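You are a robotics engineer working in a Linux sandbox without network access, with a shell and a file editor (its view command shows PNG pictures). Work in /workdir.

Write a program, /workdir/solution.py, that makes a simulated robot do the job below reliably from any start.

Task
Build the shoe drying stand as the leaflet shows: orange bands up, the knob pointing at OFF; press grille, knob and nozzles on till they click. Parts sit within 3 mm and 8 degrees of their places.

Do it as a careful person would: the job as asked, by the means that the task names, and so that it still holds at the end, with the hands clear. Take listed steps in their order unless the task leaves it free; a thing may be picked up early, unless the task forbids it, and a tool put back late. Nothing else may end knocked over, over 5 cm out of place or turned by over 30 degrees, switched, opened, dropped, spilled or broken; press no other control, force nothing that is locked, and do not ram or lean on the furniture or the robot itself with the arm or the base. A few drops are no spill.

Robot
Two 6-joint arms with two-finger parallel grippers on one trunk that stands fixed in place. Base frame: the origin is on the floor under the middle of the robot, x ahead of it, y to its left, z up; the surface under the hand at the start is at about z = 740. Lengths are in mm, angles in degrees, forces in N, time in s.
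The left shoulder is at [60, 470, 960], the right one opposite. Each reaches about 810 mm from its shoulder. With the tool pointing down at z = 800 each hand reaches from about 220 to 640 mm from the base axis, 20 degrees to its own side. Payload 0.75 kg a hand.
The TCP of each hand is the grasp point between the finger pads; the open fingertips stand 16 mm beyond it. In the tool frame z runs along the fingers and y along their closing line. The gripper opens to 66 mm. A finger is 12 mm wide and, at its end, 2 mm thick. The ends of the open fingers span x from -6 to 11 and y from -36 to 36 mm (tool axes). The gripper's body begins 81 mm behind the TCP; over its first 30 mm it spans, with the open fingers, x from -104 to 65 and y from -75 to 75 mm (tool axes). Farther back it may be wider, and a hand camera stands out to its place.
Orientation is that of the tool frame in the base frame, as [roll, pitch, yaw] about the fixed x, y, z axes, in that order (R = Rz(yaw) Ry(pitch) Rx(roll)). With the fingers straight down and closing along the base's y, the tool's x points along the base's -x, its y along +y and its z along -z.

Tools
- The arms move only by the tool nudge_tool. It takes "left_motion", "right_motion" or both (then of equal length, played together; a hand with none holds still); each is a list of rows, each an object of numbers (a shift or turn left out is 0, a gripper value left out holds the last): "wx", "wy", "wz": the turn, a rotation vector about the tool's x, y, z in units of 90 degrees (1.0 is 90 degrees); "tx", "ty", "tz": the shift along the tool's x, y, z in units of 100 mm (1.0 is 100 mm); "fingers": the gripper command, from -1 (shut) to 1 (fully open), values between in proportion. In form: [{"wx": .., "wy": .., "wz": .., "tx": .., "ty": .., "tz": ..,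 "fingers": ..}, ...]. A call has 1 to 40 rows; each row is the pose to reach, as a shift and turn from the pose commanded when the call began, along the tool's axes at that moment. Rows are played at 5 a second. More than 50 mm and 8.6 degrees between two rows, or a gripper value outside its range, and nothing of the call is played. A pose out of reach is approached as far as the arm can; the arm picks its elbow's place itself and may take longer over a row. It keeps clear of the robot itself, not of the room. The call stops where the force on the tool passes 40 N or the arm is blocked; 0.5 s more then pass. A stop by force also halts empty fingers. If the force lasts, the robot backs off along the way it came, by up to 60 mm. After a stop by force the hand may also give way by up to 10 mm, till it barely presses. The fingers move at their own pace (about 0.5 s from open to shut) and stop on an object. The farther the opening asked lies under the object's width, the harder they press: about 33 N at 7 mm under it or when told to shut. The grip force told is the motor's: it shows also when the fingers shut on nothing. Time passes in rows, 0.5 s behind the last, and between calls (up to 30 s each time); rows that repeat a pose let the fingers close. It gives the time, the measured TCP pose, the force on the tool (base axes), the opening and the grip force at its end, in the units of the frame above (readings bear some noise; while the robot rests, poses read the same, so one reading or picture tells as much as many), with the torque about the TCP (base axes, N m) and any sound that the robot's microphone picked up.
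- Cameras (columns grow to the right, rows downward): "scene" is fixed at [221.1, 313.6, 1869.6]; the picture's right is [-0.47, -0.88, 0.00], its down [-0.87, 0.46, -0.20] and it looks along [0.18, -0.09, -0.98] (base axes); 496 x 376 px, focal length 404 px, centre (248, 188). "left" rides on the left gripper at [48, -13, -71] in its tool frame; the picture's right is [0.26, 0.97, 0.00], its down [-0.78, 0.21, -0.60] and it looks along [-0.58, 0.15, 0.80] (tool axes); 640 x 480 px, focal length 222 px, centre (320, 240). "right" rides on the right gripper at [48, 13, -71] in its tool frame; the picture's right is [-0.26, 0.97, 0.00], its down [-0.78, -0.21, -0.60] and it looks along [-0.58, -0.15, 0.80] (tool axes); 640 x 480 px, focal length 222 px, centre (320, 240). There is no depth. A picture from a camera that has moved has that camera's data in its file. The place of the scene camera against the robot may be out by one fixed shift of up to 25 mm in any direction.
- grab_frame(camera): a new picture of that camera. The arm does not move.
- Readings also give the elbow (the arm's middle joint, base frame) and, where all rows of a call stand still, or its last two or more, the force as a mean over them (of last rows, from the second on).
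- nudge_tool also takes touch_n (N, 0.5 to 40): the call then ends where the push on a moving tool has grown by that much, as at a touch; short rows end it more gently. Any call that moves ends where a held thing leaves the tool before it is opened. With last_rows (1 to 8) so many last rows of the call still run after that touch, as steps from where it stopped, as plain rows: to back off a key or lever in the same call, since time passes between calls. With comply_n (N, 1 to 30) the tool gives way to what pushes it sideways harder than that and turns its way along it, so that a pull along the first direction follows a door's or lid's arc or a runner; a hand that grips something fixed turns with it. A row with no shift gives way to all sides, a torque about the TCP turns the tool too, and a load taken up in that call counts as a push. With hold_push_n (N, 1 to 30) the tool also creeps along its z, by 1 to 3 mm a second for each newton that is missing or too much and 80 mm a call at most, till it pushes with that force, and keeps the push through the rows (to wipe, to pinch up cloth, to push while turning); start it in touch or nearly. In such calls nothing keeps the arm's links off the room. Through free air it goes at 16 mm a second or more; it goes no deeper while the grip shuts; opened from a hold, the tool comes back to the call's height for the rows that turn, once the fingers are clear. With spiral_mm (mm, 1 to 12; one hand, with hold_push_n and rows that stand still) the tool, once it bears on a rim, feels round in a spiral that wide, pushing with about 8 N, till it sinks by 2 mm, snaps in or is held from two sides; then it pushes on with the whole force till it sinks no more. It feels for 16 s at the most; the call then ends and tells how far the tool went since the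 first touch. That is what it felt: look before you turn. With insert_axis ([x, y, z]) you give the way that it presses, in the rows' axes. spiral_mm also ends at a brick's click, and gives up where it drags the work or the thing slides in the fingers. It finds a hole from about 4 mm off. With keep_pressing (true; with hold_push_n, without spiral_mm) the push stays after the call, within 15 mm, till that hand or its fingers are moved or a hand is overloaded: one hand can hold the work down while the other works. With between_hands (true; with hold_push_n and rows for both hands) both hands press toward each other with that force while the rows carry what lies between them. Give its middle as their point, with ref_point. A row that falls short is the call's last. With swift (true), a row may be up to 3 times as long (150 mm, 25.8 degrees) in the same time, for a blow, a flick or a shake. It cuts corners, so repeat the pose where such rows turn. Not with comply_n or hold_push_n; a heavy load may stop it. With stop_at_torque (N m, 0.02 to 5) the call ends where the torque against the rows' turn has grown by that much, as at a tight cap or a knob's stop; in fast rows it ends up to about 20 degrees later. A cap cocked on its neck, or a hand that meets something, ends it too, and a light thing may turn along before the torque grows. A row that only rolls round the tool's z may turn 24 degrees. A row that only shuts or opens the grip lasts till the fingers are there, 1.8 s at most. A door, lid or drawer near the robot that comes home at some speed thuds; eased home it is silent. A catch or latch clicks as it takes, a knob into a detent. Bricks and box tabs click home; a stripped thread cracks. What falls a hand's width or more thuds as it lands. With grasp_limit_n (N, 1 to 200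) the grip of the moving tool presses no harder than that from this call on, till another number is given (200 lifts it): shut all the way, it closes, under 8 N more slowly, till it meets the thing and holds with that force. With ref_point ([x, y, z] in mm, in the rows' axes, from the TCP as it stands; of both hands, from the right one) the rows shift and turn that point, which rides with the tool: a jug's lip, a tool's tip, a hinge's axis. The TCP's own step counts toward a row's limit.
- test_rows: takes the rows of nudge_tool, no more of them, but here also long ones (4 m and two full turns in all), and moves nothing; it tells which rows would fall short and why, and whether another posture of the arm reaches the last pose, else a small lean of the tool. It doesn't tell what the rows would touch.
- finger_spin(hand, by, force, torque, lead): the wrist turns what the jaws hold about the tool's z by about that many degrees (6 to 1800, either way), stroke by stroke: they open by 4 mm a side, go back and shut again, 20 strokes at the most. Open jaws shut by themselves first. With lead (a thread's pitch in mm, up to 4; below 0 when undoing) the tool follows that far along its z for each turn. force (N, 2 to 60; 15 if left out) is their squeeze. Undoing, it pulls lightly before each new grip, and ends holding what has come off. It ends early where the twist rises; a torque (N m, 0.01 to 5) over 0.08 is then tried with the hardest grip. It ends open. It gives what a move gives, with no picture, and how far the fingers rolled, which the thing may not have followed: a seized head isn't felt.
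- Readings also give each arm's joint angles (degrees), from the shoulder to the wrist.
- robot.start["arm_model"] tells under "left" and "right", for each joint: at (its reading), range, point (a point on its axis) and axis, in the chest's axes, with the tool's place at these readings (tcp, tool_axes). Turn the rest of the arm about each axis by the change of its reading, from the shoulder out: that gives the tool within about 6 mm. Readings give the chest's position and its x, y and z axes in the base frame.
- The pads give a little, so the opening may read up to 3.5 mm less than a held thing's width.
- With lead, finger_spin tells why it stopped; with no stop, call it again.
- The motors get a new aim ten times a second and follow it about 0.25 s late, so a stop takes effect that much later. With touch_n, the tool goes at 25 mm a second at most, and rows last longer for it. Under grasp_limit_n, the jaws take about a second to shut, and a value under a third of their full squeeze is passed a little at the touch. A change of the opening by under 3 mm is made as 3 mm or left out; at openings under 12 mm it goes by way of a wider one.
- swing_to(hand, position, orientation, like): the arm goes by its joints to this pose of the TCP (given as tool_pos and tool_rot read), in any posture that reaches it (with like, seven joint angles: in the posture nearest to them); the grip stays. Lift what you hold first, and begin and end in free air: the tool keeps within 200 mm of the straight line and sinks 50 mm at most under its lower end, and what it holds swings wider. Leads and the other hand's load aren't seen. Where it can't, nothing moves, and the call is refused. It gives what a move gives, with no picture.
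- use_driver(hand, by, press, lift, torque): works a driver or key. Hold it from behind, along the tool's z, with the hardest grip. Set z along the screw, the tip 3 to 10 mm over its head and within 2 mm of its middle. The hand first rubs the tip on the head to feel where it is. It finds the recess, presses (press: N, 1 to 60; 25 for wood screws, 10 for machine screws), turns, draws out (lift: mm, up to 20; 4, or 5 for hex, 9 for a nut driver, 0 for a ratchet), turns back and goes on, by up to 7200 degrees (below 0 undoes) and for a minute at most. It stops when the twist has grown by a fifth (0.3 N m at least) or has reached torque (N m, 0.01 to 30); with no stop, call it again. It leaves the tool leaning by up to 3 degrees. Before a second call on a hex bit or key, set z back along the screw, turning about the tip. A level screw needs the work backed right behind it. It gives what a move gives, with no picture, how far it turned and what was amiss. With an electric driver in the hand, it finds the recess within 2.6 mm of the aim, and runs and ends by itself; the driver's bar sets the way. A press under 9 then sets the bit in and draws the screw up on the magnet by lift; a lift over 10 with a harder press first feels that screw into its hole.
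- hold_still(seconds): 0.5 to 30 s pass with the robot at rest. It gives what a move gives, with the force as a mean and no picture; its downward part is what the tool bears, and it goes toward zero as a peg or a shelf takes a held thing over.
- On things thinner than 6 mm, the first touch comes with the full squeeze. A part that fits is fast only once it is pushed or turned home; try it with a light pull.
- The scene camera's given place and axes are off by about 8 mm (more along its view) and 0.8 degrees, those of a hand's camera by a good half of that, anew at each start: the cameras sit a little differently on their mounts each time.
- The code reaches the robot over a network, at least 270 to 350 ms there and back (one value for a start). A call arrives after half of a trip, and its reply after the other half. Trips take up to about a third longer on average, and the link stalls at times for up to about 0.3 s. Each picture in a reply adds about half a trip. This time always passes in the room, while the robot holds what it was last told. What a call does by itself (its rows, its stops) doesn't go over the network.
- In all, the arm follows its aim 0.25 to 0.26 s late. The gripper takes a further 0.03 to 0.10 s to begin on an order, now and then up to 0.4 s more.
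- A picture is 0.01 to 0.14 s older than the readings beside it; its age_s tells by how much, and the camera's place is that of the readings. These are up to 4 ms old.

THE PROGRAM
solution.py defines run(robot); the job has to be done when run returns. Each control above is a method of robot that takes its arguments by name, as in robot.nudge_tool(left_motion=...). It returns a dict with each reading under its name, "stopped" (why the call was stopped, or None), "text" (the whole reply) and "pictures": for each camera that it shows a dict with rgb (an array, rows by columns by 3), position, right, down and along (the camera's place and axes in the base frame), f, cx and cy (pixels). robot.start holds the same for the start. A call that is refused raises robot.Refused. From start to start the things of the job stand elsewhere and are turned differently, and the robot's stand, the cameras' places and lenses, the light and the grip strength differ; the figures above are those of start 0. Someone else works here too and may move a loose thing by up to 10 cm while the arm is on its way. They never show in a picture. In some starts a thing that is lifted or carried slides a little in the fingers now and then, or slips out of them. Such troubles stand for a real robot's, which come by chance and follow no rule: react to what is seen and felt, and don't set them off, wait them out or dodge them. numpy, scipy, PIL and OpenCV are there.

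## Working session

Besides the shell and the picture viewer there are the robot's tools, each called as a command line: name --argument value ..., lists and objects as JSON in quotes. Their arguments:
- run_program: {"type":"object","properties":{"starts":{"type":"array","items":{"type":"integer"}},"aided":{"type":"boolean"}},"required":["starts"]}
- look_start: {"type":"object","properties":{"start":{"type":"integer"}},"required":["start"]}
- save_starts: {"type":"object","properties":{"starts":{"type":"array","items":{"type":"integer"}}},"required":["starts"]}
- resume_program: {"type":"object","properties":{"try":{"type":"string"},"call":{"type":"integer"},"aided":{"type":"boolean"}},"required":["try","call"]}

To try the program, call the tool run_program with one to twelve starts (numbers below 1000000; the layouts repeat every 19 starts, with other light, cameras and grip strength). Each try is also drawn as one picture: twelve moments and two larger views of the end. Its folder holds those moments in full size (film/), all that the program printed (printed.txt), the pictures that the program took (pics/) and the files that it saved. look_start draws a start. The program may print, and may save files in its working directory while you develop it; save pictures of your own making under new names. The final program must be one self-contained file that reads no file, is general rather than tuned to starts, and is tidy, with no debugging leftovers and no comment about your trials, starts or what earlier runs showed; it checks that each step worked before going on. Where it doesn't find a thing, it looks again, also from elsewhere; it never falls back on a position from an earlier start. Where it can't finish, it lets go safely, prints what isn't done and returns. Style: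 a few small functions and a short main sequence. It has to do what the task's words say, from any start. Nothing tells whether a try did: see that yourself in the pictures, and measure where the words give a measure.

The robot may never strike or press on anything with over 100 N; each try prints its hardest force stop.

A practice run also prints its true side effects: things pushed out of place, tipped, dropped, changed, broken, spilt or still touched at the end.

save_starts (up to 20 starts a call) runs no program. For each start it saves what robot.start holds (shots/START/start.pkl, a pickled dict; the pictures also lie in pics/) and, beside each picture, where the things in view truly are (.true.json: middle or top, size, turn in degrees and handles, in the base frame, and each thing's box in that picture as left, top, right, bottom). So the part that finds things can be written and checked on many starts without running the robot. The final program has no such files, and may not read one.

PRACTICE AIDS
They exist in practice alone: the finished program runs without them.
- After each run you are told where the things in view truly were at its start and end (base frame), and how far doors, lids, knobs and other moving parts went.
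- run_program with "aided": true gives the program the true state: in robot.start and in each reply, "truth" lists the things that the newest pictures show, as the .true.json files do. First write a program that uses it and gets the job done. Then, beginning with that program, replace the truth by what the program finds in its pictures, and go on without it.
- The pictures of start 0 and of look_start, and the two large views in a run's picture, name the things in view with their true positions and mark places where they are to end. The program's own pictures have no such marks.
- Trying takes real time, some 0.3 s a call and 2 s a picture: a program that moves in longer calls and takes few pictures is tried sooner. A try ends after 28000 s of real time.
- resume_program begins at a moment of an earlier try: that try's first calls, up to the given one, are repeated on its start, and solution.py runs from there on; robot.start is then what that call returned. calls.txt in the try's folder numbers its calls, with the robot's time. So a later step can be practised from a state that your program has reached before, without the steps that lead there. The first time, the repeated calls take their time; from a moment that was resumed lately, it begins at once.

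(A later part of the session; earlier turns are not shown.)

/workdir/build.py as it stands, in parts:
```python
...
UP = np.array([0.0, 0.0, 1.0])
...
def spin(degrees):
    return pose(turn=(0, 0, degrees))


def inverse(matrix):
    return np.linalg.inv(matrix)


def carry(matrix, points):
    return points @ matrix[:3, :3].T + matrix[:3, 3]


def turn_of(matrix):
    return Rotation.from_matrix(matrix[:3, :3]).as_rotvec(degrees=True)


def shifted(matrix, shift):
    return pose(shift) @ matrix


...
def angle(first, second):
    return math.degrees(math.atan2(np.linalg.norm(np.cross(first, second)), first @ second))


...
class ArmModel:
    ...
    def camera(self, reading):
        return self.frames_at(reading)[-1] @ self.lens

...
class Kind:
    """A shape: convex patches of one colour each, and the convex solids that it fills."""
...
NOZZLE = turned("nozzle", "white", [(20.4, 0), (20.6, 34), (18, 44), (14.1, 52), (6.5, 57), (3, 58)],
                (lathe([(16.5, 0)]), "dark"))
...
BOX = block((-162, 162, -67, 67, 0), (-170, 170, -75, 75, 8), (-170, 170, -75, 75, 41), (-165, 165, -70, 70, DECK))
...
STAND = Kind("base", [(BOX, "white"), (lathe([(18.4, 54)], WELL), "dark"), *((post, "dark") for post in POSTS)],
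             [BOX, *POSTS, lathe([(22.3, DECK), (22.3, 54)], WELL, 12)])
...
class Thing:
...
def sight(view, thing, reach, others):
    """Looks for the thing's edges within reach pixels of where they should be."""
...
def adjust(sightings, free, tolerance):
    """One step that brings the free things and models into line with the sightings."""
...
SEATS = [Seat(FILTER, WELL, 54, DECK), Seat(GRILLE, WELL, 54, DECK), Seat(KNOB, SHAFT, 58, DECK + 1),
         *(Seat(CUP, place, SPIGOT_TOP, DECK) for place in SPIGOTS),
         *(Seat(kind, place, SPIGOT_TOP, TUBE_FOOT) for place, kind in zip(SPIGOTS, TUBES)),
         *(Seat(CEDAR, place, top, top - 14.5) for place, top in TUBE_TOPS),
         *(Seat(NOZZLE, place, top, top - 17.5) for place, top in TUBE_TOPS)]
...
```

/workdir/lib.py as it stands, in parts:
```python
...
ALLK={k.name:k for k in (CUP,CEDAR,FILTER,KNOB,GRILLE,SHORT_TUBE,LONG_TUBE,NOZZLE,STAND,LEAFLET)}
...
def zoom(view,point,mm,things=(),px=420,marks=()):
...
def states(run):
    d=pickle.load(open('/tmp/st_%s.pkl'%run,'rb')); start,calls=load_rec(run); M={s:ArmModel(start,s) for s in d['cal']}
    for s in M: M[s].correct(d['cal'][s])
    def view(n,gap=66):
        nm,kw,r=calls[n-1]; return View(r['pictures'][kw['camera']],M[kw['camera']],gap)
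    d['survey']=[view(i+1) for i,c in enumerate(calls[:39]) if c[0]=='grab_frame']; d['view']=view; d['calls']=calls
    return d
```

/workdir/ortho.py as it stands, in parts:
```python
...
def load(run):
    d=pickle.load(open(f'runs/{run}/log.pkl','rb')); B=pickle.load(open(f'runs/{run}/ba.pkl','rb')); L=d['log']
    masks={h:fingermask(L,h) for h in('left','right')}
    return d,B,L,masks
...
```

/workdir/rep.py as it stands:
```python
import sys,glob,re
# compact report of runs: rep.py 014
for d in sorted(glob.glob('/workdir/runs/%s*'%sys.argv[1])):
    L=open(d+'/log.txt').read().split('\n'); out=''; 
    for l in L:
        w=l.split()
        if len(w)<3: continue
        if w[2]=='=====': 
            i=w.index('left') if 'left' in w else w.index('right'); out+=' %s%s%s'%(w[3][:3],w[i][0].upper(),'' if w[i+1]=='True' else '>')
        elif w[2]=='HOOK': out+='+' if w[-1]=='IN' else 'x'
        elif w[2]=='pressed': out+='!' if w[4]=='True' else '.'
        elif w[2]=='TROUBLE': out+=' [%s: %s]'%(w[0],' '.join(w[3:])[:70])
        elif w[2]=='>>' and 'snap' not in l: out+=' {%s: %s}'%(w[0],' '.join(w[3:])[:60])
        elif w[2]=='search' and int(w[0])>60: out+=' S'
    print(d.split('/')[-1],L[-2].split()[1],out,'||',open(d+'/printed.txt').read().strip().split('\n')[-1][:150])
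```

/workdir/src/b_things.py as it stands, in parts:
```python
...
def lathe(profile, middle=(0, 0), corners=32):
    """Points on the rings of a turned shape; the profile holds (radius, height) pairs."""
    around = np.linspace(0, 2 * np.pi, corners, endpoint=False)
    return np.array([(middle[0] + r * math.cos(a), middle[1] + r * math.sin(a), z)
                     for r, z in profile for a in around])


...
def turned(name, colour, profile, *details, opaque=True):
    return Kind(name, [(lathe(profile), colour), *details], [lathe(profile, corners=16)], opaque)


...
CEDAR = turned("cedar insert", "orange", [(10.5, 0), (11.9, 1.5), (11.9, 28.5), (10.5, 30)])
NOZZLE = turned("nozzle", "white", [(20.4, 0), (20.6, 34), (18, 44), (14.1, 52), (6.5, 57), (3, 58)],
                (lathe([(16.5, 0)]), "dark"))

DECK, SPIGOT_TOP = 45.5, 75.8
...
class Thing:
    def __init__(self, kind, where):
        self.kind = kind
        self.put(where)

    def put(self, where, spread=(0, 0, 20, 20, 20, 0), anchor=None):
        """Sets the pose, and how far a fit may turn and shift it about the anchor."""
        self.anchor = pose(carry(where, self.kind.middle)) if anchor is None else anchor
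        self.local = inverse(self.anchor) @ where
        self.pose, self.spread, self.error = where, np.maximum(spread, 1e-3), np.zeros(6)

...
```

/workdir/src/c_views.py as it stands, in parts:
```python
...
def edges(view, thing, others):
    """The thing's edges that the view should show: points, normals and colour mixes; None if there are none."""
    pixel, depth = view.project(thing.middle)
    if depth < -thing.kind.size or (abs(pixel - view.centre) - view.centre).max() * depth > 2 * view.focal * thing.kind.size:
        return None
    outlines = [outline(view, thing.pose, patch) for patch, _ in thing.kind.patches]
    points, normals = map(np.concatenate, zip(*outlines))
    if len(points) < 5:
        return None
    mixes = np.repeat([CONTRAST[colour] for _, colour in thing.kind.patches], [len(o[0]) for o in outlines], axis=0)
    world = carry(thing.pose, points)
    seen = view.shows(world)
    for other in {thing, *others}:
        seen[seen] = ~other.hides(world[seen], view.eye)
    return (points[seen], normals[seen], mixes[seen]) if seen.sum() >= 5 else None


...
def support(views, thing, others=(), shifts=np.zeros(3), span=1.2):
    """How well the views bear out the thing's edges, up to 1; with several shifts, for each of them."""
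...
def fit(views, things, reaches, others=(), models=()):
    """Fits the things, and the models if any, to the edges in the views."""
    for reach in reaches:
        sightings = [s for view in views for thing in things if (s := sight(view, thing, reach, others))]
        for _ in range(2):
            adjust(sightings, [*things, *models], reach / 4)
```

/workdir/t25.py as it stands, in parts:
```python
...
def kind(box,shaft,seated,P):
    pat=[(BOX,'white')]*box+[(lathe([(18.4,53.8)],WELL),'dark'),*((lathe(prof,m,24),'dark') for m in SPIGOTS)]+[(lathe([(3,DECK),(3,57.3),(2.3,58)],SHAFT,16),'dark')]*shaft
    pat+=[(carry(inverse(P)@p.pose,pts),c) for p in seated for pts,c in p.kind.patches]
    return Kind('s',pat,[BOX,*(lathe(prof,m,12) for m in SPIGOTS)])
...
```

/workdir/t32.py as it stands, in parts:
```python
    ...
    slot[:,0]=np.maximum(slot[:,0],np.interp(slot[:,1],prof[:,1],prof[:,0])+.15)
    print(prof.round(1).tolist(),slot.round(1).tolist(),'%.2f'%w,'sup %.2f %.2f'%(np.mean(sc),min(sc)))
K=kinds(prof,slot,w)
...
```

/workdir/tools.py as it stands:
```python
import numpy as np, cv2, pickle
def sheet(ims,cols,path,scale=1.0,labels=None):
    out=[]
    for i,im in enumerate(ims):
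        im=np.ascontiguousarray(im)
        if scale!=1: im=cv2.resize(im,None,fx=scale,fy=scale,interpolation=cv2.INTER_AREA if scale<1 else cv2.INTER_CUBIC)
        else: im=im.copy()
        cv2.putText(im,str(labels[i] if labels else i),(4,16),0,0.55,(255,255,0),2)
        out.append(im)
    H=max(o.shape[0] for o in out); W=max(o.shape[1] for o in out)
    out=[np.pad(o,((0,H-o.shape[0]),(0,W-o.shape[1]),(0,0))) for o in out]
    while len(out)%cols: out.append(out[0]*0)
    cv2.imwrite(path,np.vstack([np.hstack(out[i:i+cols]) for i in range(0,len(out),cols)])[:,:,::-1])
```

```bash
cd /workdir && python rep.py 016 | cut -c1-400 | head -40; grep -n "in hand\|HOOK\|=====\|refit\|closed\|on seat\|pressed\|down\|tilt\|stand" runs/016_start25/log.txt | tail -120 | cut -c1-170
```

```text
016_start21 t1073  filL+. griL+.! knoLxxx+! driL+. driL+. driL+. driL+. shoL+. shoL+. lonL+. lonL+. cedL+. cedL+. cedR> cedL+. cedR+. nozL+.! nozL+.! nozR> nozL+.! nozR+..! || The stand is built.
016_start24 t1764  filLx+. griL+.! knoL+.! driR [109: the drip cup is not where it was] S driRxxxxxx+. driL+. driL+. driL+. shoR+. shoL [283: the short tube is not where it was] S shoL [327: the short tube is not where it was] S shoL+. lonR> lonL+. lonL+. cedR+. cedL+. cedL+. cedL+. cedL... nozR> nozLx+.! nozLxx+..! nozL..... nozL+! nozL+.! || The stand is built.
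016_start25 t1421  filL+. griL+..! knoL+.! driL+. driL+. driL+. driL+. shoL+. shoR> shoL+. lonL+. lonL+. cedL+. cedL [280: the cedar insert is not where it was] S cedL+. cedL+. cedL+. nozLxxxxxx+! nozLxxxxx+.! nozR> nozLxxxxxx+.! nozL..... nozR> nozL+.! || The stand is built.
016_start27 t1520  filR> filLx+.. griL+.! knoL+....! driL+. driL+. driR> driL+... driR> driLx+.. shoL+. shoL+. lonL+. lonR> lonL+. cedL+. cedL+. cedL+. cedL... cedL... cedL+. cedL... cedL... nozLxxxxxxx [535: the nozzle does not go in] nozL+..! nozLx.! nozR> nozLxxxxx+.! nozR> nozLx+.! || The stand is built.
207:402 t966 tilt -80 0.00 6.93
208:404 t968 in hand [ 0.13  0.04 -0.12] [0.41 0.1  0.25] 0.69 0 0
209:404 t968 stand [-0.01  0.28 -0.48] 0.23
210:407 t977 HOOK nozzle -1.30 [ 6.9 -0.4  9.1] [-0.9 -2.   4.5] [ 0.6 -3.1  0.5] FAIL
211:408 t979 tilt -80 0.00 6.97
212:410 t981 in hand [ 0.15  0.08 -0.08] [-0.24  0.02 -0.3 ] 0.69 0 0
213:410 t981 stand [ 0.07 -0.39  0.23] 0.22
214:413 t990 HOOK nozzle 2.40 [6.7 0.7 8.9] [-1.4 -0.3  7.3] [0.6 1.6 0.2] FAIL
215:414 t992 tilt -80 0.00 7.02
216:416 t994 in hand [ 0.11 -0.22  0.32] [ 0.38 -0.38 -0.37] 0.67 0 0
217:416 t994 stand [-0.08  0.28  0.14] 0.22
218:419 t1002 HOOK nozzle -2.40 [ 6.9 -4.  10.4] [-1.  -4.2  5.7] [ 0.4 -3.5  0.9] FAIL
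219:420 t1004 tilt -80 0.00 6.66
220:422 t1006 in hand [ 0.03 -0.05 -0.25] [-0.    0.24  0.52] 0.68 0 0
221:422 t1006 stand [-0.07  0.01 -0.  ] 0.21
222:425 t1015 HOOK nozzle 0 [6.1 0.  9.3] [-1.  -1.2  3.5] [-0.4 -0.1 -4.7] IN
223:426 t1017 down 7.60
225:428 t1020 pressed 16 True -1.04
226:431 t1024 on seat [0.6  0.51 0.2  0.04 0.06 0.06] [0.6  0.05 1.12]
227:431 t1024 ===== nozzle left True 0.90 45.00 45.00
228:433 t1033 refit [ 1.9  -0.8   1.02] 0.79
229:435 t1036 refit [-1.26  0.13  0.42] 0.58
230:438 t1041 closed [ 1.07 -0.52 -0.4 ] 38.00
231:438 t1041 tilt 120 0.00 6.03
232:440 t1050 in hand [-0.67  3.63 -0.76] [0.5  0.27 1.3 ] 0.56 0 0
233:440 t1050 stand [ 0.2   0.06 -0.04] 0.57
234:443 t1058 HOOK nozzle 0 [ 4.1 -1.1  7.5] [ 1.5 -1.3  5.5] [4.5 1.8 1.6] FAIL
235:444 t1060 tilt 120 0.83 5.17
236:446 t1062 in hand [-0.05  0.5   0.07] [-0.24 -0.01 -0.24] 0.61 0 0
237:446 t1062 stand [ 0.   -0.52  0.12] 0.57
238:449 t1070 HOOK nozzle 0 [2.6 1.6 7. ] [1.7 0.4 5.9] [2.6 1.7 2.5] FAIL
239:450 t1072 tilt -40 1.98 4.02
240:452 t1074 in hand [ 0.26 -0.42  0.4 ] [ 0.31  0.88 -0.09] 0.54 6 25
241:452 t1074 stand [-0.06  1.   -0.3 ] 0.61
242:455 t1083 HOOK nozzle 1.30 [ 3.8  1.3 12.3] [-4.5 -0.3  5. ] [-6.2  0.3  1.7] FAIL
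243:456 t1085 tilt -20 3.13 2.87
244:458 t1087 in hand [ 0.36 -4.97  0.34] [-0.56 -0.08 -0.07] 0.59 0 0
245:458 t1087 stand [0.06 0.08 0.05] 0.62
246:461 t1096 HOOK nozzle -1.30 [ 3.5 -1.5 11.2] [-2.6 -2.   4.4] [-2.4 -1.8  0.5] FAIL
247:462 t1097 tilt -20 2.96 3.04
248:464 t1100 in hand [ 0.41 -1.81  0.6 ] [-0.15 -0.25  0.44] 0.62 0 0
249:464 t1100 stand [-0.08 -0.07  0.3 ] 0.47
250:467 t1108 HOOK nozzle 2.40 [5.1 1.3 9.1] [-1.2  1.2  0.5] [-2.  -2.5  0.1] FAIL
251:468 t1110 tilt 120 0.23 5.77
252:470 t1112 in hand [-0.17  1.56 -0.36] [ 0.38 -0.53 -0.65] 0.53 6 25
253:470 t1112 stand [ 0.02 -0.46 -0.1 ] 0.56
254:473 t1121 HOOK nozzle -2.40 [ 3.2 -2.5  6.1] [-0.7 -2.1  3.6] [-0.8 -1.8 -3.8] IN
255:474 t1122 down 12.68
256:476 t1126 pressed 16 False 7.63
258:478 t1130 pressed 22 True 0.58
259:481 t1133 on seat [0.44 0.47 0.33 0.3  0.24 0.14] [0.39 1.94 1.37]
260:481 t1133 ===== nozzle right False 4.52 39.00 39.00
261:484 t1147 refit [ 1.3  -0.02 -0.55] 0.77
262:486 t1150 refit [ 0.48 -0.18 -0.14] 0.69
263:491 t1158 closed [0.81 0.23 1.25] 38.00
264:493 t1162 in hand [ 0.56 -0.12  0.6 ] [-1.01  0.68 -0.56] 0.53 6 25
266:497 t1168 ===== nozzle left True 0.90 45.00 45.00
267:500 t1184 refit [-7.26 -1.3   0.13] 0.37
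268:502 t1187 refit [-0.2  -0.4  -0.03] 0.23
269:507 t1195 closed [ 1.57  0.69 -0.63] 41.10
270:507 t1195 tilt -160 0.26 5.74
271:509 t1203 in hand [-0.15  4.16 -0.7 ] [-0.8  -2.41  1.84] 0.43 6 25
272:509 t1203 stand [0.14 0.28 0.38] 0.83
273:512 t1212 HOOK nozzle 0 [4.5 0.7 7.5] [-1.   1.4  6.7] [2.9 1.2 4.2] FAIL
274:513 t1214 tilt 0 1.05 5.02
275:515 t1216 in hand [-0.25 -1.9  -0.09] [-0.87 -0.63 -0.49] 0.59 0 0
276:515 t1216 stand [-0.13  0.8   0.69] 0.49
277:518 t1224 HOOK nozzle 0 [5.  0.4 6.6] [-3.  -2.   5.7] [-2.8 -3.7  2.8] FAIL
278:519 t1226 tilt 0 0.73 5.38
279:521 t1228 in hand [-0.1  -1.75  0.23] [ 0.29  1.73 -1.48] 0.65 0 0
280:521 t1228 stand [ 0.49 -0.2  -0.88] 0.51
281:524 t1237 HOOK nozzle 1.30 [5.9 0.9 8.2] [-2.3 -1.4  4.1] [-3.4 -2.1  3.5] FAIL
282:525 t1239 tilt -160 1.18 4.82
283:527 t1241 in hand [0.29 0.82 0.32] [ 0.48 -1.13  0.71] 0.59 0 0
284:527 t1241 stand [-0.32 -0.31  0.08] 0.77
285:530 t1250 HOOK nozzle -1.30 [ 3.5 -0.7  8.2] [-0.8  1.   6.1] [ 2.1 -0.1  3.4] FAIL
286:531 t1251 tilt 0 1.55 4.61
287:533 t1253 in hand [-0.49 -1.08 -0.46] [ 0.14  0.26 -0.48] 0.61 0 0
288:533 t1253 stand [0.14 0.54 0.34] 0.49
289:536 t1262 HOOK nozzle 2.40 [6.2 3.1 7.1] [-3.  -0.   6.2] [-3.1 -1.1  3.4] FAIL
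290:537 t1263 tilt 0 2.10 4.09
291:539 t1266 in hand [-0.11 -3.31  0.03] [-0.27  0.64 -1.05] 0.63 0 0
292:539 t1266 stand [ 0.16 -0.22 -0.59] 0.44
293:542 t1274 HOOK nozzle -2.40 [ 5.5 -3.   6.7] [-0.6 -2.6 -0.3] [-2.5 -3.   1. ] FAIL
294:543 t1276 tilt -140 0.00 6.11
295:545 t1278 in hand [-0.99 -0.38 -0.93] [-0.14  0.56  1.12] 0.60 0 0
296:545 t1278 stand [-0.26 -0.7   0.48] 0.79
297:548 t1286 HOOK nozzle 0 [ 3.5 -0.5  7.4] [-3.1  0.5  1.1] [ 0.3  0.4 -3.6] IN
298:549 t1288 down 12.42
299:551 t1292 pressed 16 False 6.40
301:553 t1296 pressed 22 True 0.26
302:556 t1299 on seat [0.37 0.46 0.47 0.21 0.17 0.22] [1.24 4.86 0.63]
303:556 t1299 ===== nozzle left True 0.06 0.63 0.00
304:558 t1304 refit [-0.    1.26  0.75] 0.42
305:561 t1308 refit [-0.    0.27  0.11] 0.41
306:563 t1312 closed [-0.53  0.3   1.41] 38.50
307:564 t1314 down 4.75
308:566 t1317 pressed 16 False 4.71
309:568 t1321 pressed 22 False 4.55
310:570 t1325 pressed 27 False 4.32
311:572 t1329 pressed 32 False 4.32
312:574 t1333 pressed 32 False 4.30
313:577 t1336 on seat [0.62 0.6  0.36 0.23 0.25 0.14] [0.88 0.08 0.46]
314:577 t1336 ===== nozzle right False 2.52 0.00 0.00
315:580 t1351 refit [-0.63 -0.17  0.65] 0.73
316:582 t1354 refit [0.05 0.49 0.23] 0.64
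317:584 t1357 closed [-0.68 -0.1   1.38] 38.20
318:586 t1360 in hand [ 0.18 -1.43  0.39] [-1.03  0.17  0.48] 0.52 6 25
320:590 t1367 ===== nozzle left True 1.02 27.00 63.00
321:593 t1382 refit [-2.24  0.2  -0.36] 0.32
322:595 t1384 refit [2.06 0.05 0.01] 0.22
323:598 t1390 closed [ 0.15 -1.1   0.57] 38.20
324:598 t1390 tilt -120 0.00 6.60
325:600 t1398 in hand [ -0.09 -13.86   0.17] [ 5.49 -0.17 -2.45] 0.40 6 25
326:600 t1398 stand [-0.3   0.49 -1.24] 0.39
327:603 t1408 HOOK nozzle 0 [4.1 0.1 8.3] [-4.   0.3  1. ] [-0.9  1.1 -4.6] IN
328:604 t1410 down 12.00
329:606 t1414 pressed 16 False 5.33
331:608 t1418 pressed 22 True -0.62
332:611 t1421 on seat [ 0.64  0.47  0.34  0.11  0.04 -0.02] [ 1.2  -0.51  1.22]
```

```bash
cd /workdir && for k in 21 24 25 27; do echo "== $k"; python - <<EOF
L=open('runs/016_start$k/log.txt').read().split('\n'); out=[]; last=None; name=None
for l in L:
    w=l.split()
    if len(w)<3: continue
    if w[2]=='=====': name=w[3][:3]+w[-5][0].upper(); last=None
    if w[2]=='pressed': last=w[-1]
    if w[2]=='on' and last: out.append('%s %s/%s'%(name,last,l.split('] [')[-1].strip(']').split()[1]))
print('  '.join(out))
EOF
done; cat runs/016_start27/printed.txt | cut -c1-200 | head; ls runs/016_start27 | head -20; ls shots
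```

```text
== 21
filL -0.31/1.87  griL -0.01/0.2  knoL 0.36/-0.42  driL 0.57/-0.9  driL 0.09/-1.32  driL 0.53/-0.98  driL 0.74/-0.83  shoL 0.05/0.33  shoL 0.44/1.04  lonL -0.04/0.09  lonL 0.33/0.18  cedL -0.53/-0.36  cedL -1.07/2.32  cedL -1.07/-0.64  cedR -1.47/0.15  nozL -1.20/0.19  nozL -0.51/0.53  nozL -0.87/-0.18  nozR -1.04/0.24
== 24
filL 0.54/0.14  griL 0.11/-0.42  knoL -3.46/-1.15  driR -0.01/-0.55  driL -1.04/-1.33  driL -0.87/-1.26  driL -0.34/-1.37  shoR 0.65/0.9  shoL -0.06/0.24  lonL 0.33/-0.61  lonL 0.18/-0.03  cedR -0.67/-0.32  cedL -2.39/2.03  cedL -1.44/0.09  cedL -0.32/6.19  cedL 5.78/0.9  nozL -0.25/0.53  nozL -0.58/3.67  nozL 1.38/2.69  nozL -0.59/0.23  nozL -0.90/3.61  nozL -0.90/0.01
== 25
filL 0.15/-0.39  griL -0.19/0.34  knoL -1.47/-0.32  driL -0.51/-1.22  driL -0.44/-1.41  driL -0.90/-1.4  driL 0.85/-1.73  shoL 0.14/0.08  shoL 0.29/0.58  lonL -1.68/-0.18  lonL 1.68/-0.17  cedL -1.85/-0.29  cedL -1.57/-0.06  cedL -0.52/-0.16  cedL -0.03/0.48  nozL -1.04/0.05  nozL 0.58/1.94  nozL 0.26/4.86  nozL 4.30/0.08  nozL -0.62/-0.51
== 27
filL 1.29/0.61  griL 0.22/0.86  knoL -0.01/-0.13  driL -0.29/-0.78  driL 1.99/-0.9  driL 1.45/-0.68  driL 1.71/-0.01  shoL 1.87/0.88  shoL 1.11/1.1  lonL 0.71/-0.16  lonL 1.02/0.98  cedL -0.87/0.62  cedL 0.33/1.76  cedL -0.10/3.49  cedL 2.52/3.51  cedL 2.54/1.12  cedL -0.22/3.52  cedL 6.62/2.96  cedL 2.69/2.67  nozL -2.46/0.74  nozL 0.73/2.15  nozL 0.33/0.28  nozL -0.32/0.48
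Trying again: the nozzle does not go in.
The stand is built.
calls.txt
film
film.png
log.txt
pics
printed.txt
rec.pkl
solution.py
0
1
10
11
12
13
14
15
16
17
18
2
3
4
5
6
7
8
9
```

save_starts --starts '[21,24,25,27]'

```text
shots/21: start.pkl, pics/000_scene.true.json, pics/000_right.true.json, pics/000_left.true.json
shots/24: start.pkl, pics/000_scene.true.json, pics/000_right.true.json, pics/000_left.true.json
shots/25: start.pkl, pics/000_scene.true.json, pics/000_right.true.json, pics/000_left.true.json
shots/27: start.pkl, pics/000_scene.true.json, pics/000_right.true.json, pics/000_left.true.json
```

```bash
cd /workdir && cat > t33.py <<'EOF'
# survey calibration against a calibration with all stand views
from lib import *
for run in sys.argv[1:]:
    d=states(run); SV=d['survey']; models=list({v.model:0 for v in SV})
    stand=Thing(STAND,d['P0']); loose=[Thing(ALLK[n],P) for n,P in d['loose'] if n!='leaflet']
    O=d['out']; last={}
    for o in O: last[o['seat']]=o
    O=list(last.values()); V=[d['view'](o['n'],o['gap']) for o in O]
    cams=[v.camera.copy() for v in V]; P0=stand.pose.copy()
    class Whole(Thing):
        def __init__(s,o):
            inv=inverse(o['stand']); s.parts=[(ALLK[n],inv@P) for n,P in o['seated']]
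            patches=list(STAND.patches)+[(carry(L,p),c) for k,L in s.parts if k is not NOZZLE for p,c in k.patches]
            s.kind=Kind('stand',patches,[BOX])
        pose=property(lambda s:stand.pose)
    W=[Whole(o) for o in O]
    for reach in (8,6,4,3,2,2):
        S=[s for v in SV for t in [stand]+loose if (s:=sight(v,t,reach,[stand]+loose))]
        for v,w,o in zip(V,W,O):
            oth=[stand,Thing(ALLK[o['held'][0]],v.camera@inverse(cams[V.index(v)])@o['held'][1])]+[Thing(k,stand.pose@L) for k,L in w.parts]
            s=sight(v,w,reach,oth)
            if s: S.append(s._replace(thing=stand))
        for _ in range(2): adjust(S,[stand]+loose+models,reach/4)
    print(run,'stand',(stand.pose-P0)[:3,3])
    for v,c,o in zip(V,cams,O):
        foot=o['held'][1]; new=inverse(stand.pose)@v.camera@inverse(c)@foot; old=inverse(o['stand'])@foot; old0=inverse(P0)@foot
        print('  ',o['n'],o['side'][0],o['held'][0][:6],'vs refit',(new-old)[:3,3].round(1),'vs survey',(new-old0)[:3,3].round(1),'turn',turn_of(new@inverse(old)).round(1))
EOF
python t33.py 016_start24 016_start25 016_start27 | cut -c1-130
```

```text
016_start24 stand [ 0.45 -0.07  0.  ]
   56 l filter vs refit [ 0.2  0.2 -0. ] vs survey [ 0.1  0.7 -0. ] turn [-0.2  0.1  0. ]
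   73 l grille vs refit [0.4 0.2 0. ] vs survey [-0.3 -0.   0. ] turn [-0.1 -0.1  0.2]
   93 l knob vs refit [ 0.8  0.4 -0.2] vs survey [-0.3  0.7 -0.2] turn [-0.2  0.   0.1]
   197 r drip c vs refit [ 0.3 -0.1 -0.2] vs survey [-0.2  0.4 -0.2] turn [-0.   0.1  0. ]
   218 l drip c vs refit [-0.2 -0.1  0.2] vs survey [-0.2 -0.2  0.2] turn [-0. -0. -0.]
   235 l drip c vs refit [ 0.1  0.1 -0.2] vs survey [ 0.5  0.6 -0.2] turn [-0.2  0.2  0. ]
   252 l drip c vs refit [ 0.3  0.3 -0.2] vs survey [ 0.5  0.7 -0.2] turn [-0.1  0.2  0. ]
   271 r short  vs refit [ 0.3 -0.1 -0.1] vs survey [-0.3  0.1 -0.1] turn [-0.1 -0.   0. ]
   377 l short  vs refit [ 0.4  0.3 -0. ] vs survey [-0.2  0.5 -0. ] turn [-0.2  0.   0. ]
   409 l long t vs refit [ 0.3 -0.1 -0.2] vs survey [-0.2  0.5 -0.2] turn [-0.2  0.1 -0. ]
   426 l long t vs refit [-0.1 -0.7 -0.2] vs survey [-0.2  0.4 -0.2] turn [-0.2  0.1 -0.3]
   446 r cedar  vs refit [ 0.3  0.2 -0.2] vs survey [-0.1  0.4 -0.2] turn [-0.   0.1 -0. ]
   466 l cedar  vs refit [ 0.3  0.1 -0. ] vs survey [-0.2  0.7 -0. ] turn [-0.2  0.  -0. ]
   484 l cedar  vs refit [ 0.1  0.4 -0.1] vs survey [-0.   0.8 -0.1] turn [-0.2  0.1 -0.1]
   502 l cedar  vs refit [0.1 0.1 0. ] vs survey [-0.  -0.1  0. ] turn [-0.   0.  -0.1]
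   558 l nozzle vs refit [-0.9  0.8  0.3] vs survey [0.9 0.3 0.3] turn [-0.   0.1 -0.2]
   591 l nozzle vs refit [-0.   0.2  0.2] vs survey [0.7 0.1 0.2] turn [-0.   0.1 -0. ]
   635 l nozzle vs refit [0.1 0.9 0.2] vs survey [0.8 0.9 0.2] turn [-0.1  0.1  0.3]
   653 l nozzle vs refit [0.  0.1 0.3] vs survey [-0.  -0.   0.3] turn [-0.1  0.1 -0. ]
016_start25 stand [ 0.17 -0.49  0.  ]
   50 l filter vs refit [ 0.3  0.3 -0. ] vs survey [ 0.1  0.3 -0. ] turn [-0.1 -0.   0.1]
   68 l grille vs refit [ 0.6 -0.1 -0.1] vs survey [ 0.1  0.2 -0.1] turn [-0.1  0.   0.3]
   89 l knob vs refit [ 0.4  0.1 -0.1] vs survey [-0.1  0.2 -0.1] turn [-0.1 -0.  -0.1]
   109 l drip c vs refit [-0.2  0.  -0.1] vs survey [-0.2  0.  -0.1] turn [ 0.1 -0.1  0. ]
   126 l drip c vs refit [-0.1  0.1 -0. ] vs survey [-0.1  0.4 -0. ] turn [-0.1 -0.1  0. ]
   143 l drip c vs refit [ 0.2 -0.4  0. ] vs survey [-0.   0.4  0. ] turn [-0.1 -0.   0. ]
   161 l drip c vs refit [-0.1 -0.3  0.1] vs survey [ 0.  -0.2  0.1] turn [ 0.1 -0.   0.2]
   181 l short  vs refit [-0.  -0.2 -0.1] vs survey [ 0.1  0.1 -0.1] turn [ 0.1 -0.   0.1]
   215 l short  vs refit [-0.   0.1 -0.1] vs survey [ 0.1 -0.  -0.1] turn [0.1 0.  0. ]
   234 l long t vs refit [-0.2  0.2  0.1] vs survey [ 0.2 -0.   0.1] turn [0.1 0.  0.3]
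   251 l long t vs refit [ 0.1  0.8 -0. ] vs survey [ 0. -0. -0.] turn [0.1 0.  0.5]
   269 l cedar  vs refit [ 0.1 -0.2 -0.1] vs survey [ 0.2  0.  -0.1] turn [0.1 0.  0.1]
   330 l cedar  vs refit [ 0.  -0.3 -0. ] vs survey [-0.1  0.4 -0. ] turn [-0.1 -0.1  0.1]
   347 l cedar  vs refit [-0.4  0.  -0.1] vs survey [-0.3  0.1 -0.1] turn [ 0.  -0.1  0.1]
   369 l cedar  vs refit [-0.1  0.6  0.2] vs survey [0.  0.4 0.2] turn [-0.1 -0.   0.1]
   422 l nozzle vs refit [-0.4 -0.1  0.4] vs survey [0.3 0.6 0.4] turn [-0.  -0.  -0.1]
   470 l nozzle vs refit [-0.6 -0.3  0.1] vs survey [0.1 0.5 0.1] turn [-0.1 -0.   0.1]
   545 l nozzle vs refit [-1.   0.1 -0. ] vs survey [-0.5  0.2 -0. ] turn [-0.  -0.1  0.3]
   600 l nozzle vs refit [-0.6 -0.6  0. ] vs survey [-0.6  0.2  0. ] turn [-0.  -0.1 -0.1]
016_start27 stand [-0.29 -0.14  0.  ]
   69 l filter vs refit [-0.  -0.2 -0.2] vs survey [ 0.3 -0.2 -0.2] turn [0.1 0.  0. ]
   88 l grille vs refit [ 0.8 -0.3 -0.3] vs survey [ 0.5  0.1 -0.3] turn [0.  0.1 0.3]
   107 l knob vs refit [ 0.6  0.4 -0.4] vs survey [ 0.2 -0.  -0.4] turn [ 0.  -0.   0.3]
   132 l drip c vs refit [ 0.3 -0.3 -0.1] vs survey [ 0.5  0.4 -0.1] turn [-0.1  0.1 -0. ]
   150 l drip c vs refit [-0.  -0.3 -0.1] vs survey [ 0.5  0.5 -0.1] turn [-0.1  0.1 -0. ]
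   184 l drip c vs refit [-0.  -0.1 -0.4] vs survey [ 0.2  0.  -0.4] turn [ 0.  -0.   0.2]
   229 l drip c vs refit [ 0.1  0.2 -0.5] vs survey [ 0.2  0.1 -0.5] turn [ 0.  -0.1  0.3]
   249 l short  vs refit [ 0.1 -0.2 -0.3] vs survey [-0.   0.  -0.3] turn [ 0.  -0.1 -0. ]
   269 l short  vs refit [-0.   0.4 -0.4] vs survey [ 0.1 -0.  -0.4] turn [ 0.  -0.  -0.3]
   286 l long t vs refit [-0.1  0.4 -0.5] vs survey [ 0.3  0.1 -0.5] turn [ 0.  -0.  -0.5]
   320 l long t vs refit [-0.   0.   0.1] vs survey [0.  0.5 0.1] turn [-0.1  0.  -0.2]
   340 l cedar  vs refit [ 0.   0.3 -0.1] vs survey [ 0.5  0.5 -0.1] turn [-0.1  0.1 -0.1]
   358 l cedar  vs refit [-0.3 -0.3 -0. ] vs survey [ 0.5  0.5 -0. ] turn [-0.1  0.1  0. ]
   376 l cedar  vs refit [-0.1 -0.   0.1] vs survey [0.5 0.6 0.1] turn [-0.1  0.1  0. ]
   434 l cedar  vs refit [0.5 0.  0.1] vs survey [0.4 0.6 0.1] turn [-0.1  0.1 -0.1]
   556 l nozzle vs refit [-0.2  0.3  0.4] vs survey [0.5 0.4 0.4] turn [-0.   0.1 -0.2]
   578 l nozzle vs refit [ 0.3  0.5 -0.5] vs survey [ 0.3  0.3 -0.5] turn [0.  0.1 0.2]
   644 l nozzle vs refit [-1.2  0.1  0.1] vs survey [-0.1  0.6  0.1] turn [-0.1 -0.   0.2]
   685 l nozzle vs refit [-0.2  0.2  0.1] vs survey [0.1 0.7 0.1] turn [-0.1  0.  -0. ]
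```

```bash
cd /workdir && cp -r src src_016 && python - <<'EOF'
import re
p='src/b_things.py'; s=open(p).read()
s=s.replace('''NOZZLE = turned("nozzle", "white", [(20.4, 0), (20.6, 34), (18, 44), (14.1, 52), (6.5, 57), (3, 58)],
                (lathe([(16.5, 0)]), "dark"))
''','''NOZZLE = turned("nozzle", "white", [(20.5, 0), (20.7, 33), (18, 44), (13.2, 53.6), (7.1, 57), (3.1, 58)],
                (lathe([(16.5, 0)]), "dark"))
SLOT = np.array([(r, side, z) for r, z in ((20.6, 34.5), (18.4, 44.4), (14.2, 52)) for side in (-1, 1)])
# A nozzle's twelve slots, for each turn that they may stand at.
SLOTS = [[(carry(spin(first + step), half), "dark") for step in range(0, 360, 30) for half in (SLOT[:4], SLOT[2:])]
         for first in range(0, 30, 2)]
''')
s=s.replace('''        self.kind = kind
        self.put(where)
''','''        self.kind, self.patches = kind, kind.patches
        self.put(where)
''')
open(p,'w').write(s)
p='src/c_views.py'; s=open(p).read()
s=s.replace("for patch, _ in thing.kind.patches]","for patch, _ in thing.patches]").replace("for _, colour in thing.kind.patches]","for _, colour in thing.patches]")
s+='''

def fit_closely(views, part, reaches, others):
    """Fits a part to close views, a nozzle by its slots as well, and gives its support."""
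    def with_slots(slots):
        part.patches = part.kind.patches + slots
        return support(views, part, others)

    fit(views, [part], reaches, others)
    if part.kind is NOZZLE:
        for reaches in ((5, 3), (3, 2)):
            with_slots(max(SLOTS, key=with_slots))
            fit(views, [part], reaches, others)
    score, part.patches = support(views, part, others), part.kind.patches
    return score
'''
open(p,'w').write(s)
EOF
cat > t34.py <<'EOF'
# in-hand nozzle fits with slots against the logged ones
from lib import *
ims=[]
for run in sys.argv[1:]:
    d=states(run); log=open('runs/%s/log.txt'%run).read().split('\n'); hooks={int(l.split()[0]):l for l in log if ' HOOK nozzle' in l}
    for o in d['out']:
        if o['held'][0]!='nozzle': continue
        v=d['view'](o['n'],o['gap']); oth=[Thing(STAND,o['stand'])]+[Thing(ALLK[n],P) for n,P in o['seated']]
        P=o['held'][1]; best=(-1,None); t0=time.time(); sc=[]
        for slide,pivot in product((0,-4,4),(0,-10,10)):
            t=Thing(NOZZLE,P); t.put(shifted(o['tool']@pose(turn=(0,pivot,0))@inverse(o['tool'])@P,UP*slide),(1.5,5,1.5,3,1.5,3),o['tool'])
            s=fit_closely([v],t,(10,7,5,3),oth); sc.append(s); best=max(best,(s,t),key=lambda p:p[0])
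        s,t=best; seat=SEATS[o['seat']]; h=hooks[min(n for n in hooks if n>o['n'])]
        lean=P[:3,2]*(1,1,0); way=lean/np.linalg.norm(lean); ac=np.cross(UP,way); dd=(t.pose-P)[:3,3]
        view=(P[:3,3]-v.eye); 
        print(o['n'],'sup %.2f %.2f'%(sc[0],s),'d',np.array([dd@way,dd@ac,dd[2]]).round(1),'tilt %.0f'%angle(t.pose[:3,2],UP),'view',np.array([view@way,view@ac,view[2]]).round(),' '.join(h.split()[4:]),'%.1fs'%(time.time()-t0))
        ims.append(zoom(v,carry(t.pose,np.array([0,0,15.])),60,[t]+oth[1:],px=300))
pickle.dump(ims,open('/tmp/ims.pkl','wb'))
EOF
python t34.py 016_start24 016_start25 016_start27 | cut -c1-190
```

```text
552 sup 0.60 0.60 d [-0.8  0.4 -0.5] tilt 7 view [-55. -21. -78.] 0 [ 5.1 1.6 11.7] [-1.3 1.9 3.3] [-2.2 1.7 1.4] FAIL 1.4s
558 sup 0.58 0.58 d [-0.1  0.1 -0.5] tilt 18 view [ 29.  -4. -93.] 0 [ 3.8 -1.5 10. ] [-3. -0.4 1.9] [-1.1 -0.2 -3.9] IN 1.5s
579 sup 0.46 0.47 d [ 2.6 -0.6  0.5] tilt 9 view [ -13.  -14. -104.] 0 [ 4.9 -0.8 9.4] [-2.7 -0.7 1.8] [ 0.6 -1. -3.2] FAIL 1.4s
585 sup 0.38 0.43 d [3.2 1.3 0.3] tilt 10 view [  -9.   -8. -106.] 0 [ 6.4 -1.9 11.6] [ 0.4 -0.5 8.3] [ 2.3 -0. 0.2] FAIL 1.3s
591 sup 0.54 0.55 d [-1.7  0.3 -0.3] tilt 16 view [  -7.  -14. -105.] 1.30 [4.9 0.4 9.6] [-1.8 0.9 1.7] [ 0.4 -0.6 -4.3] IN 1.4s
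635 sup 0.75 0.75 d [ 0.2 -0.1 -0.3] tilt 13 view [ 31. -18. -93.] 0 [ 3.5 -0.6 8.9] [-3.5 -0. 0.7] [-0.6 -1.2 -4.4] IN 1.4s
653 sup 0.62 0.63 d [-0.3 -0.2 -0.5] tilt 12 view [-46.  16. -92.] 0 [ 4.7 -1.2 10.1] [-2. -0.7 1.1] [-0.7 -1.4 -4.2] IN 1.4s
386 sup 0.78 0.79 d [-0.3  0.1  0.3] tilt 16 view [-67.  27. -68.] 0 [6.5 0.4 8.8] [-1. -2.4 5.1] [ 0.4 -2.4 -0.4] FAIL 1.6s
392 sup 0.76 0.80 d [-0.3  0.   0.5] tilt 15 view [-67.  25. -69.] 0 [ 6.3 -2. 9.6] [-0.1 -2.2 3.9] [ 0.3 -1.8 0.6] FAIL 1.7s
398 sup 0.79 0.81 d [-0.3  0.   0.4] tilt 15 view [-66.  25. -69.] 1.30 [6. 0. 9.2] [ 0.3 1.1 -0.2] [ 1.9 -1.3 -1. ] FAIL 1.4s
404 sup 0.76 0.81 d [-0.4 -0.   0.3] tilt 15 view [-67.  23. -68.] -1.30 [ 6.9 -0.4 9.1] [-0.9 -2. 4.5] [ 0.6 -3.1 0.5] FAIL 1.5s
410 sup 0.75 0.79 d [-0.3  0.1  0.3] tilt 15 view [-67.  24. -69.] 2.40 [6.7 0.7 8.9] [-1.4 -0.3 7.3] [0.6 1.6 0.2] FAIL 1.5s
416 sup 0.76 0.81 d [-0.3  0.   0.4] tilt 15 view [-66.  25. -69.] -2.40 [ 6.9 -4. 10.4] [-1. -4.2 5.7] [ 0.4 -3.5 0.9] FAIL 1.8s
422 sup 0.77 0.81 d [-0.3  0.1  0.3] tilt 15 view [-68.  23. -68.] 0 [6.1 0. 9.3] [-1. -1.2 3.5] [-0.4 -0.1 -4.7] IN 1.8s
440 sup 0.55 0.56 d [-0.7 -0.4 -0.7] tilt 11 view [ -5. -19. -99.] 0 [ 4.1 -1.1 7.5] [ 1.5 -1.3 5.5] [4.5 1.8 1.6] FAIL 1.5s
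446 sup 0.58 0.60 d [-0.7 -0.4 -0.7] tilt 14 view [ -9. -17. -99.] 0 [2.6 1.6 7. ] [1.7 0.4 5.9] [2.6 1.7 2.5] FAIL 1.4s
452 sup 0.67 0.68 d [ 1.6 -1.5 -2.1] tilt 10 view [-26.  22. -95.] 1.30 [ 3.8 1.3 12.3] [-4.5 -0.3 5. ] [-6.2 0.3 1.7] FAIL 1.4s
458 sup 0.68 0.68 d [-0.3  0.1 -1.2] tilt 11 view [-10.  26. -97.] -1.30 [ 3.5 -1.5 11.2] [-2.6 -2. 4.4] [-2.4 -1.8 0.5] FAIL 1.3s
464 sup 0.70 0.70 d [-0.4  0.1 -0.2] tilt 12 view [-19.  30. -95.] 2.40 [5.1 1.3 9.1] [-1.2 1.2 0.5] [-2. -2.5 0.1] FAIL 1.4s
470 sup 0.54 0.63 d [-0.7 -0.2 -1. ] tilt 13 view [ -1. -20. -98.] -2.40 [ 3.2 -2.5 6.1] [-0.7 -2.1 3.6] [-0.8 -1.8 -3.8] IN 1.4s
509 sup 0.39 0.44 d [ 5.4  2.  -0.2] tilt 2 view [   4.  -10. -100.] 0 [4.5 0.7 7.5] [-1. 1.4 6.7] [2.9 1.2 4.2] FAIL 1.5s
515 sup 0.51 0.51 d [ 0.1  0.9 -0.5] tilt 12 view [-41.  -2. -92.] 0 [5. 0.4 6.6] [-3. -2. 5.7] [-2.8 -3.7 2.8] FAIL 1.4s
521 sup 0.59 0.59 d [-0.2  0.8 -0.8] tilt 11 view [-43.  -2. -90.] 1.30 [5.9 0.9 8.2] [-2.3 -1.4 4.1] [-3.4 -2.1 3.5] FAIL 1.4s
527 sup 0.53 0.61 d [-2.6 -2.7 -0.9] tilt 17 view [  1.  -8. -99.] -1.30 [ 3.5 -0.7 8.2] [-0.8 1. 6.1] [ 2.1 -0.1 3.4] FAIL 1.5s
533 sup 0.59 0.59 d [-0.3  0.8 -0.5] tilt 13 view [-45.  -3. -89.] 2.40 [6.2 3.1 7.1] [-3. -0. 6.2] [-3.1 -1.1 3.4] FAIL 1.4s
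539 sup 0.66 0.68 d [-0.8  1.2 -1.4] tilt 11 view [-44.  -7. -88.] -2.40 [ 5.5 -3. 6.7] [-0.6 -2.6 -0.3] [-2.5 -3. 1. ] FAIL 1.5s
545 sup 0.67 0.67 d [-0.4 -0.7 -0.9] tilt 15 view [ -2. -18. -98.] 0 [ 3.5 -0.5 7.4] [-3.1 0.5 1.1] [ 0.3 0.4 -3.6] IN 1.5s
600 sup 0.62 0.62 d [ 0.3 -0.7 -0.2] tilt 27 view [ 18. -16. -88.] 0 [4.1 0.1 8.3] [-4. 0.3 1. ] [-0.9 1.1 -4.6] IN 1.7s
495 sup 0.61 0.72 d [-5.5  2.4 -1.1] tilt 14 view [ 83. -22. -10.] 0 [ 4.5 -0. 9.2] [ 4. -0.2 7.4] [3.4 0.6 4. ] FAIL 1.3s
501 sup 0.62 0.75 d [ 5.  -1.8 -2.6] tilt 7 view [-84.  10.  18.] 0 [ 3.8 -2.3 16. ] [-3.9 -1.9 15.2] [-4.2 -0.3 3.8] FAIL 1.2s
507 sup 0.63 0.74 d [ 4.5 -1.8 -2.5] tilt 7 view [-83.  13.  18.] 1.30 [ 4.7 -0.2 15. ] [-3.2 0.6 5. ] [-4.1 2.8 2.5] FAIL 1.2s
513 sup 0.71 0.74 d [ 4.1 -1.4 -2.1] tilt 8 view [-83.  12.  18.] -1.30 [ 5.4 -1.9 15. ] [-2.6 -3. 14.6] [-3.7 -1.2 3. ] FAIL 1.3s
519 sup 0.65 0.69 d [-4.7  1.3 -0.1] tilt 18 view [ 83. -13. -20.] 2.40 [5.3 3.2 8.5] [3. 0.5 5.7] [3.6 1.8 2.8] FAIL 1.4s
525 sup 0.63 0.68 d [-4.8  1.3 -0. ] tilt 18 view [ 83. -13. -20.] -2.40 [ 5.1 -1.8 8.5] [ 3.7 -2.8 6.5] [ 4.2 -2.1 3.2] FAIL 1.4s
531 sup 0.63 0.69 d [-5.   1.7  0. ] tilt 18 view [ 83. -16. -20.] 0 [ 3.8 -0.4 8.4] [ 3.4 -0.8 7.5] [ 3.5 -0.2 3.9] FAIL 1.4s
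556 sup 0.76 0.82 d [-1.8  1.1  1. ] tilt 24 view [ 53. -25. -79.] 0 [ 5.6 -0.8 6.8] [-0.6 -1.1 3. ] [ 0.2 -0.7 -3.9] IN 1.6s
578 sup 0.67 0.68 d [-0.4 -0.1  0.3] tilt 13 view [ 75.  31. -37.] 0 [ 3.7 -0.7 8.8] [-2.1 -0.6 -0.5] [ 0.6 -0.1 -3.2] FAIL 1.7s
614 sup 0.66 0.67 d [ 0.2  0.1 -0.6] tilt 12 view [  23.   13. -102.] 0 [7.6 1. 9.9] [-3.3 -0.9 0.1] [ 0.2 -0.3 -2.9] FAIL 1.5s
620 sup 0.69 0.72 d [-0.  -0.1 -1.6] tilt 19 view [  22.  -10. -101.] 0 [ 4.5 -1.5 11.3] [-3.5 -0.6 -0.4] [-0.2 -0.7 -2.3] FAIL 1.4s
626 sup 0.72 0.72 d [ 0.1 -0.2 -0.9] tilt 15 view [ 29. -10. -99.] 1.30 [ 4.4 1.4 10.3] [-3.3 1.2 -1.1] [-1.2 0.4 -2.8] FAIL 1.3s
632 sup 0.68 0.71 d [ 0.2 -0.2 -1.2] tilt 14 view [ 31.  -9. -98.] -1.30 [ 4.9 -2. 11.3] [-0.8 -1.4 1.2] [ 0.4 -2.1 -2.1] FAIL 1.5s
638 sup 0.68 0.71 d [ 0.2 -0.2 -1. ] tilt 14 view [ 31.  -9. -99.] 2.40 [4.5 1. 9. ] [-2.6 1.3 2.4] [-0.6 0.5 -2.1] FAIL 1.5s
644 sup 0.72 0.72 d [ 0.2 -0.1 -0.8] tilt 14 view [ 31. -10. -99.] -2.40 [ 3.6 -3.3 9.9] [-1.3 -1.8 3.1] [ 1. -2.6 -3.3] IN 1.5s
679 sup 0.76 0.76 d [ 0.8 -0.3  0.7] tilt 26 view [ 19.  -4. -95.] 0 [ 5.6 -0.6 11.8] [-1.6 -2.1 11.1] [-0.1 -1. -0. ] FAIL 1.5s
685 sup 0.77 0.77 d [ 0.4 -0.5  0.5] tilt 8 view [ 46.   0. -85.] 0 [ 4. -1.6 9.1] [-2.7 -0.4 -0.6] [-0.7 -0.4 -4.1] IN 1.4s
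```

```bash
cd /workdir && rm -f /tmp/a.png && python - <<'EOF'
import pickle,cv2,numpy as np
I=pickle.load(open('/tmp/ims.pkl','rb')); idx=[0,3,7,14,16,20,21,27,28,29,35,36,37,43,44]
I=[I[i] for i in idx]
cv2.imwrite('/tmp/a.png',np.vstack([np.hstack(I[i:i+5]) for i in range(0,15,5)])[...,::-1])
EOF
```

```text
(no output)
```

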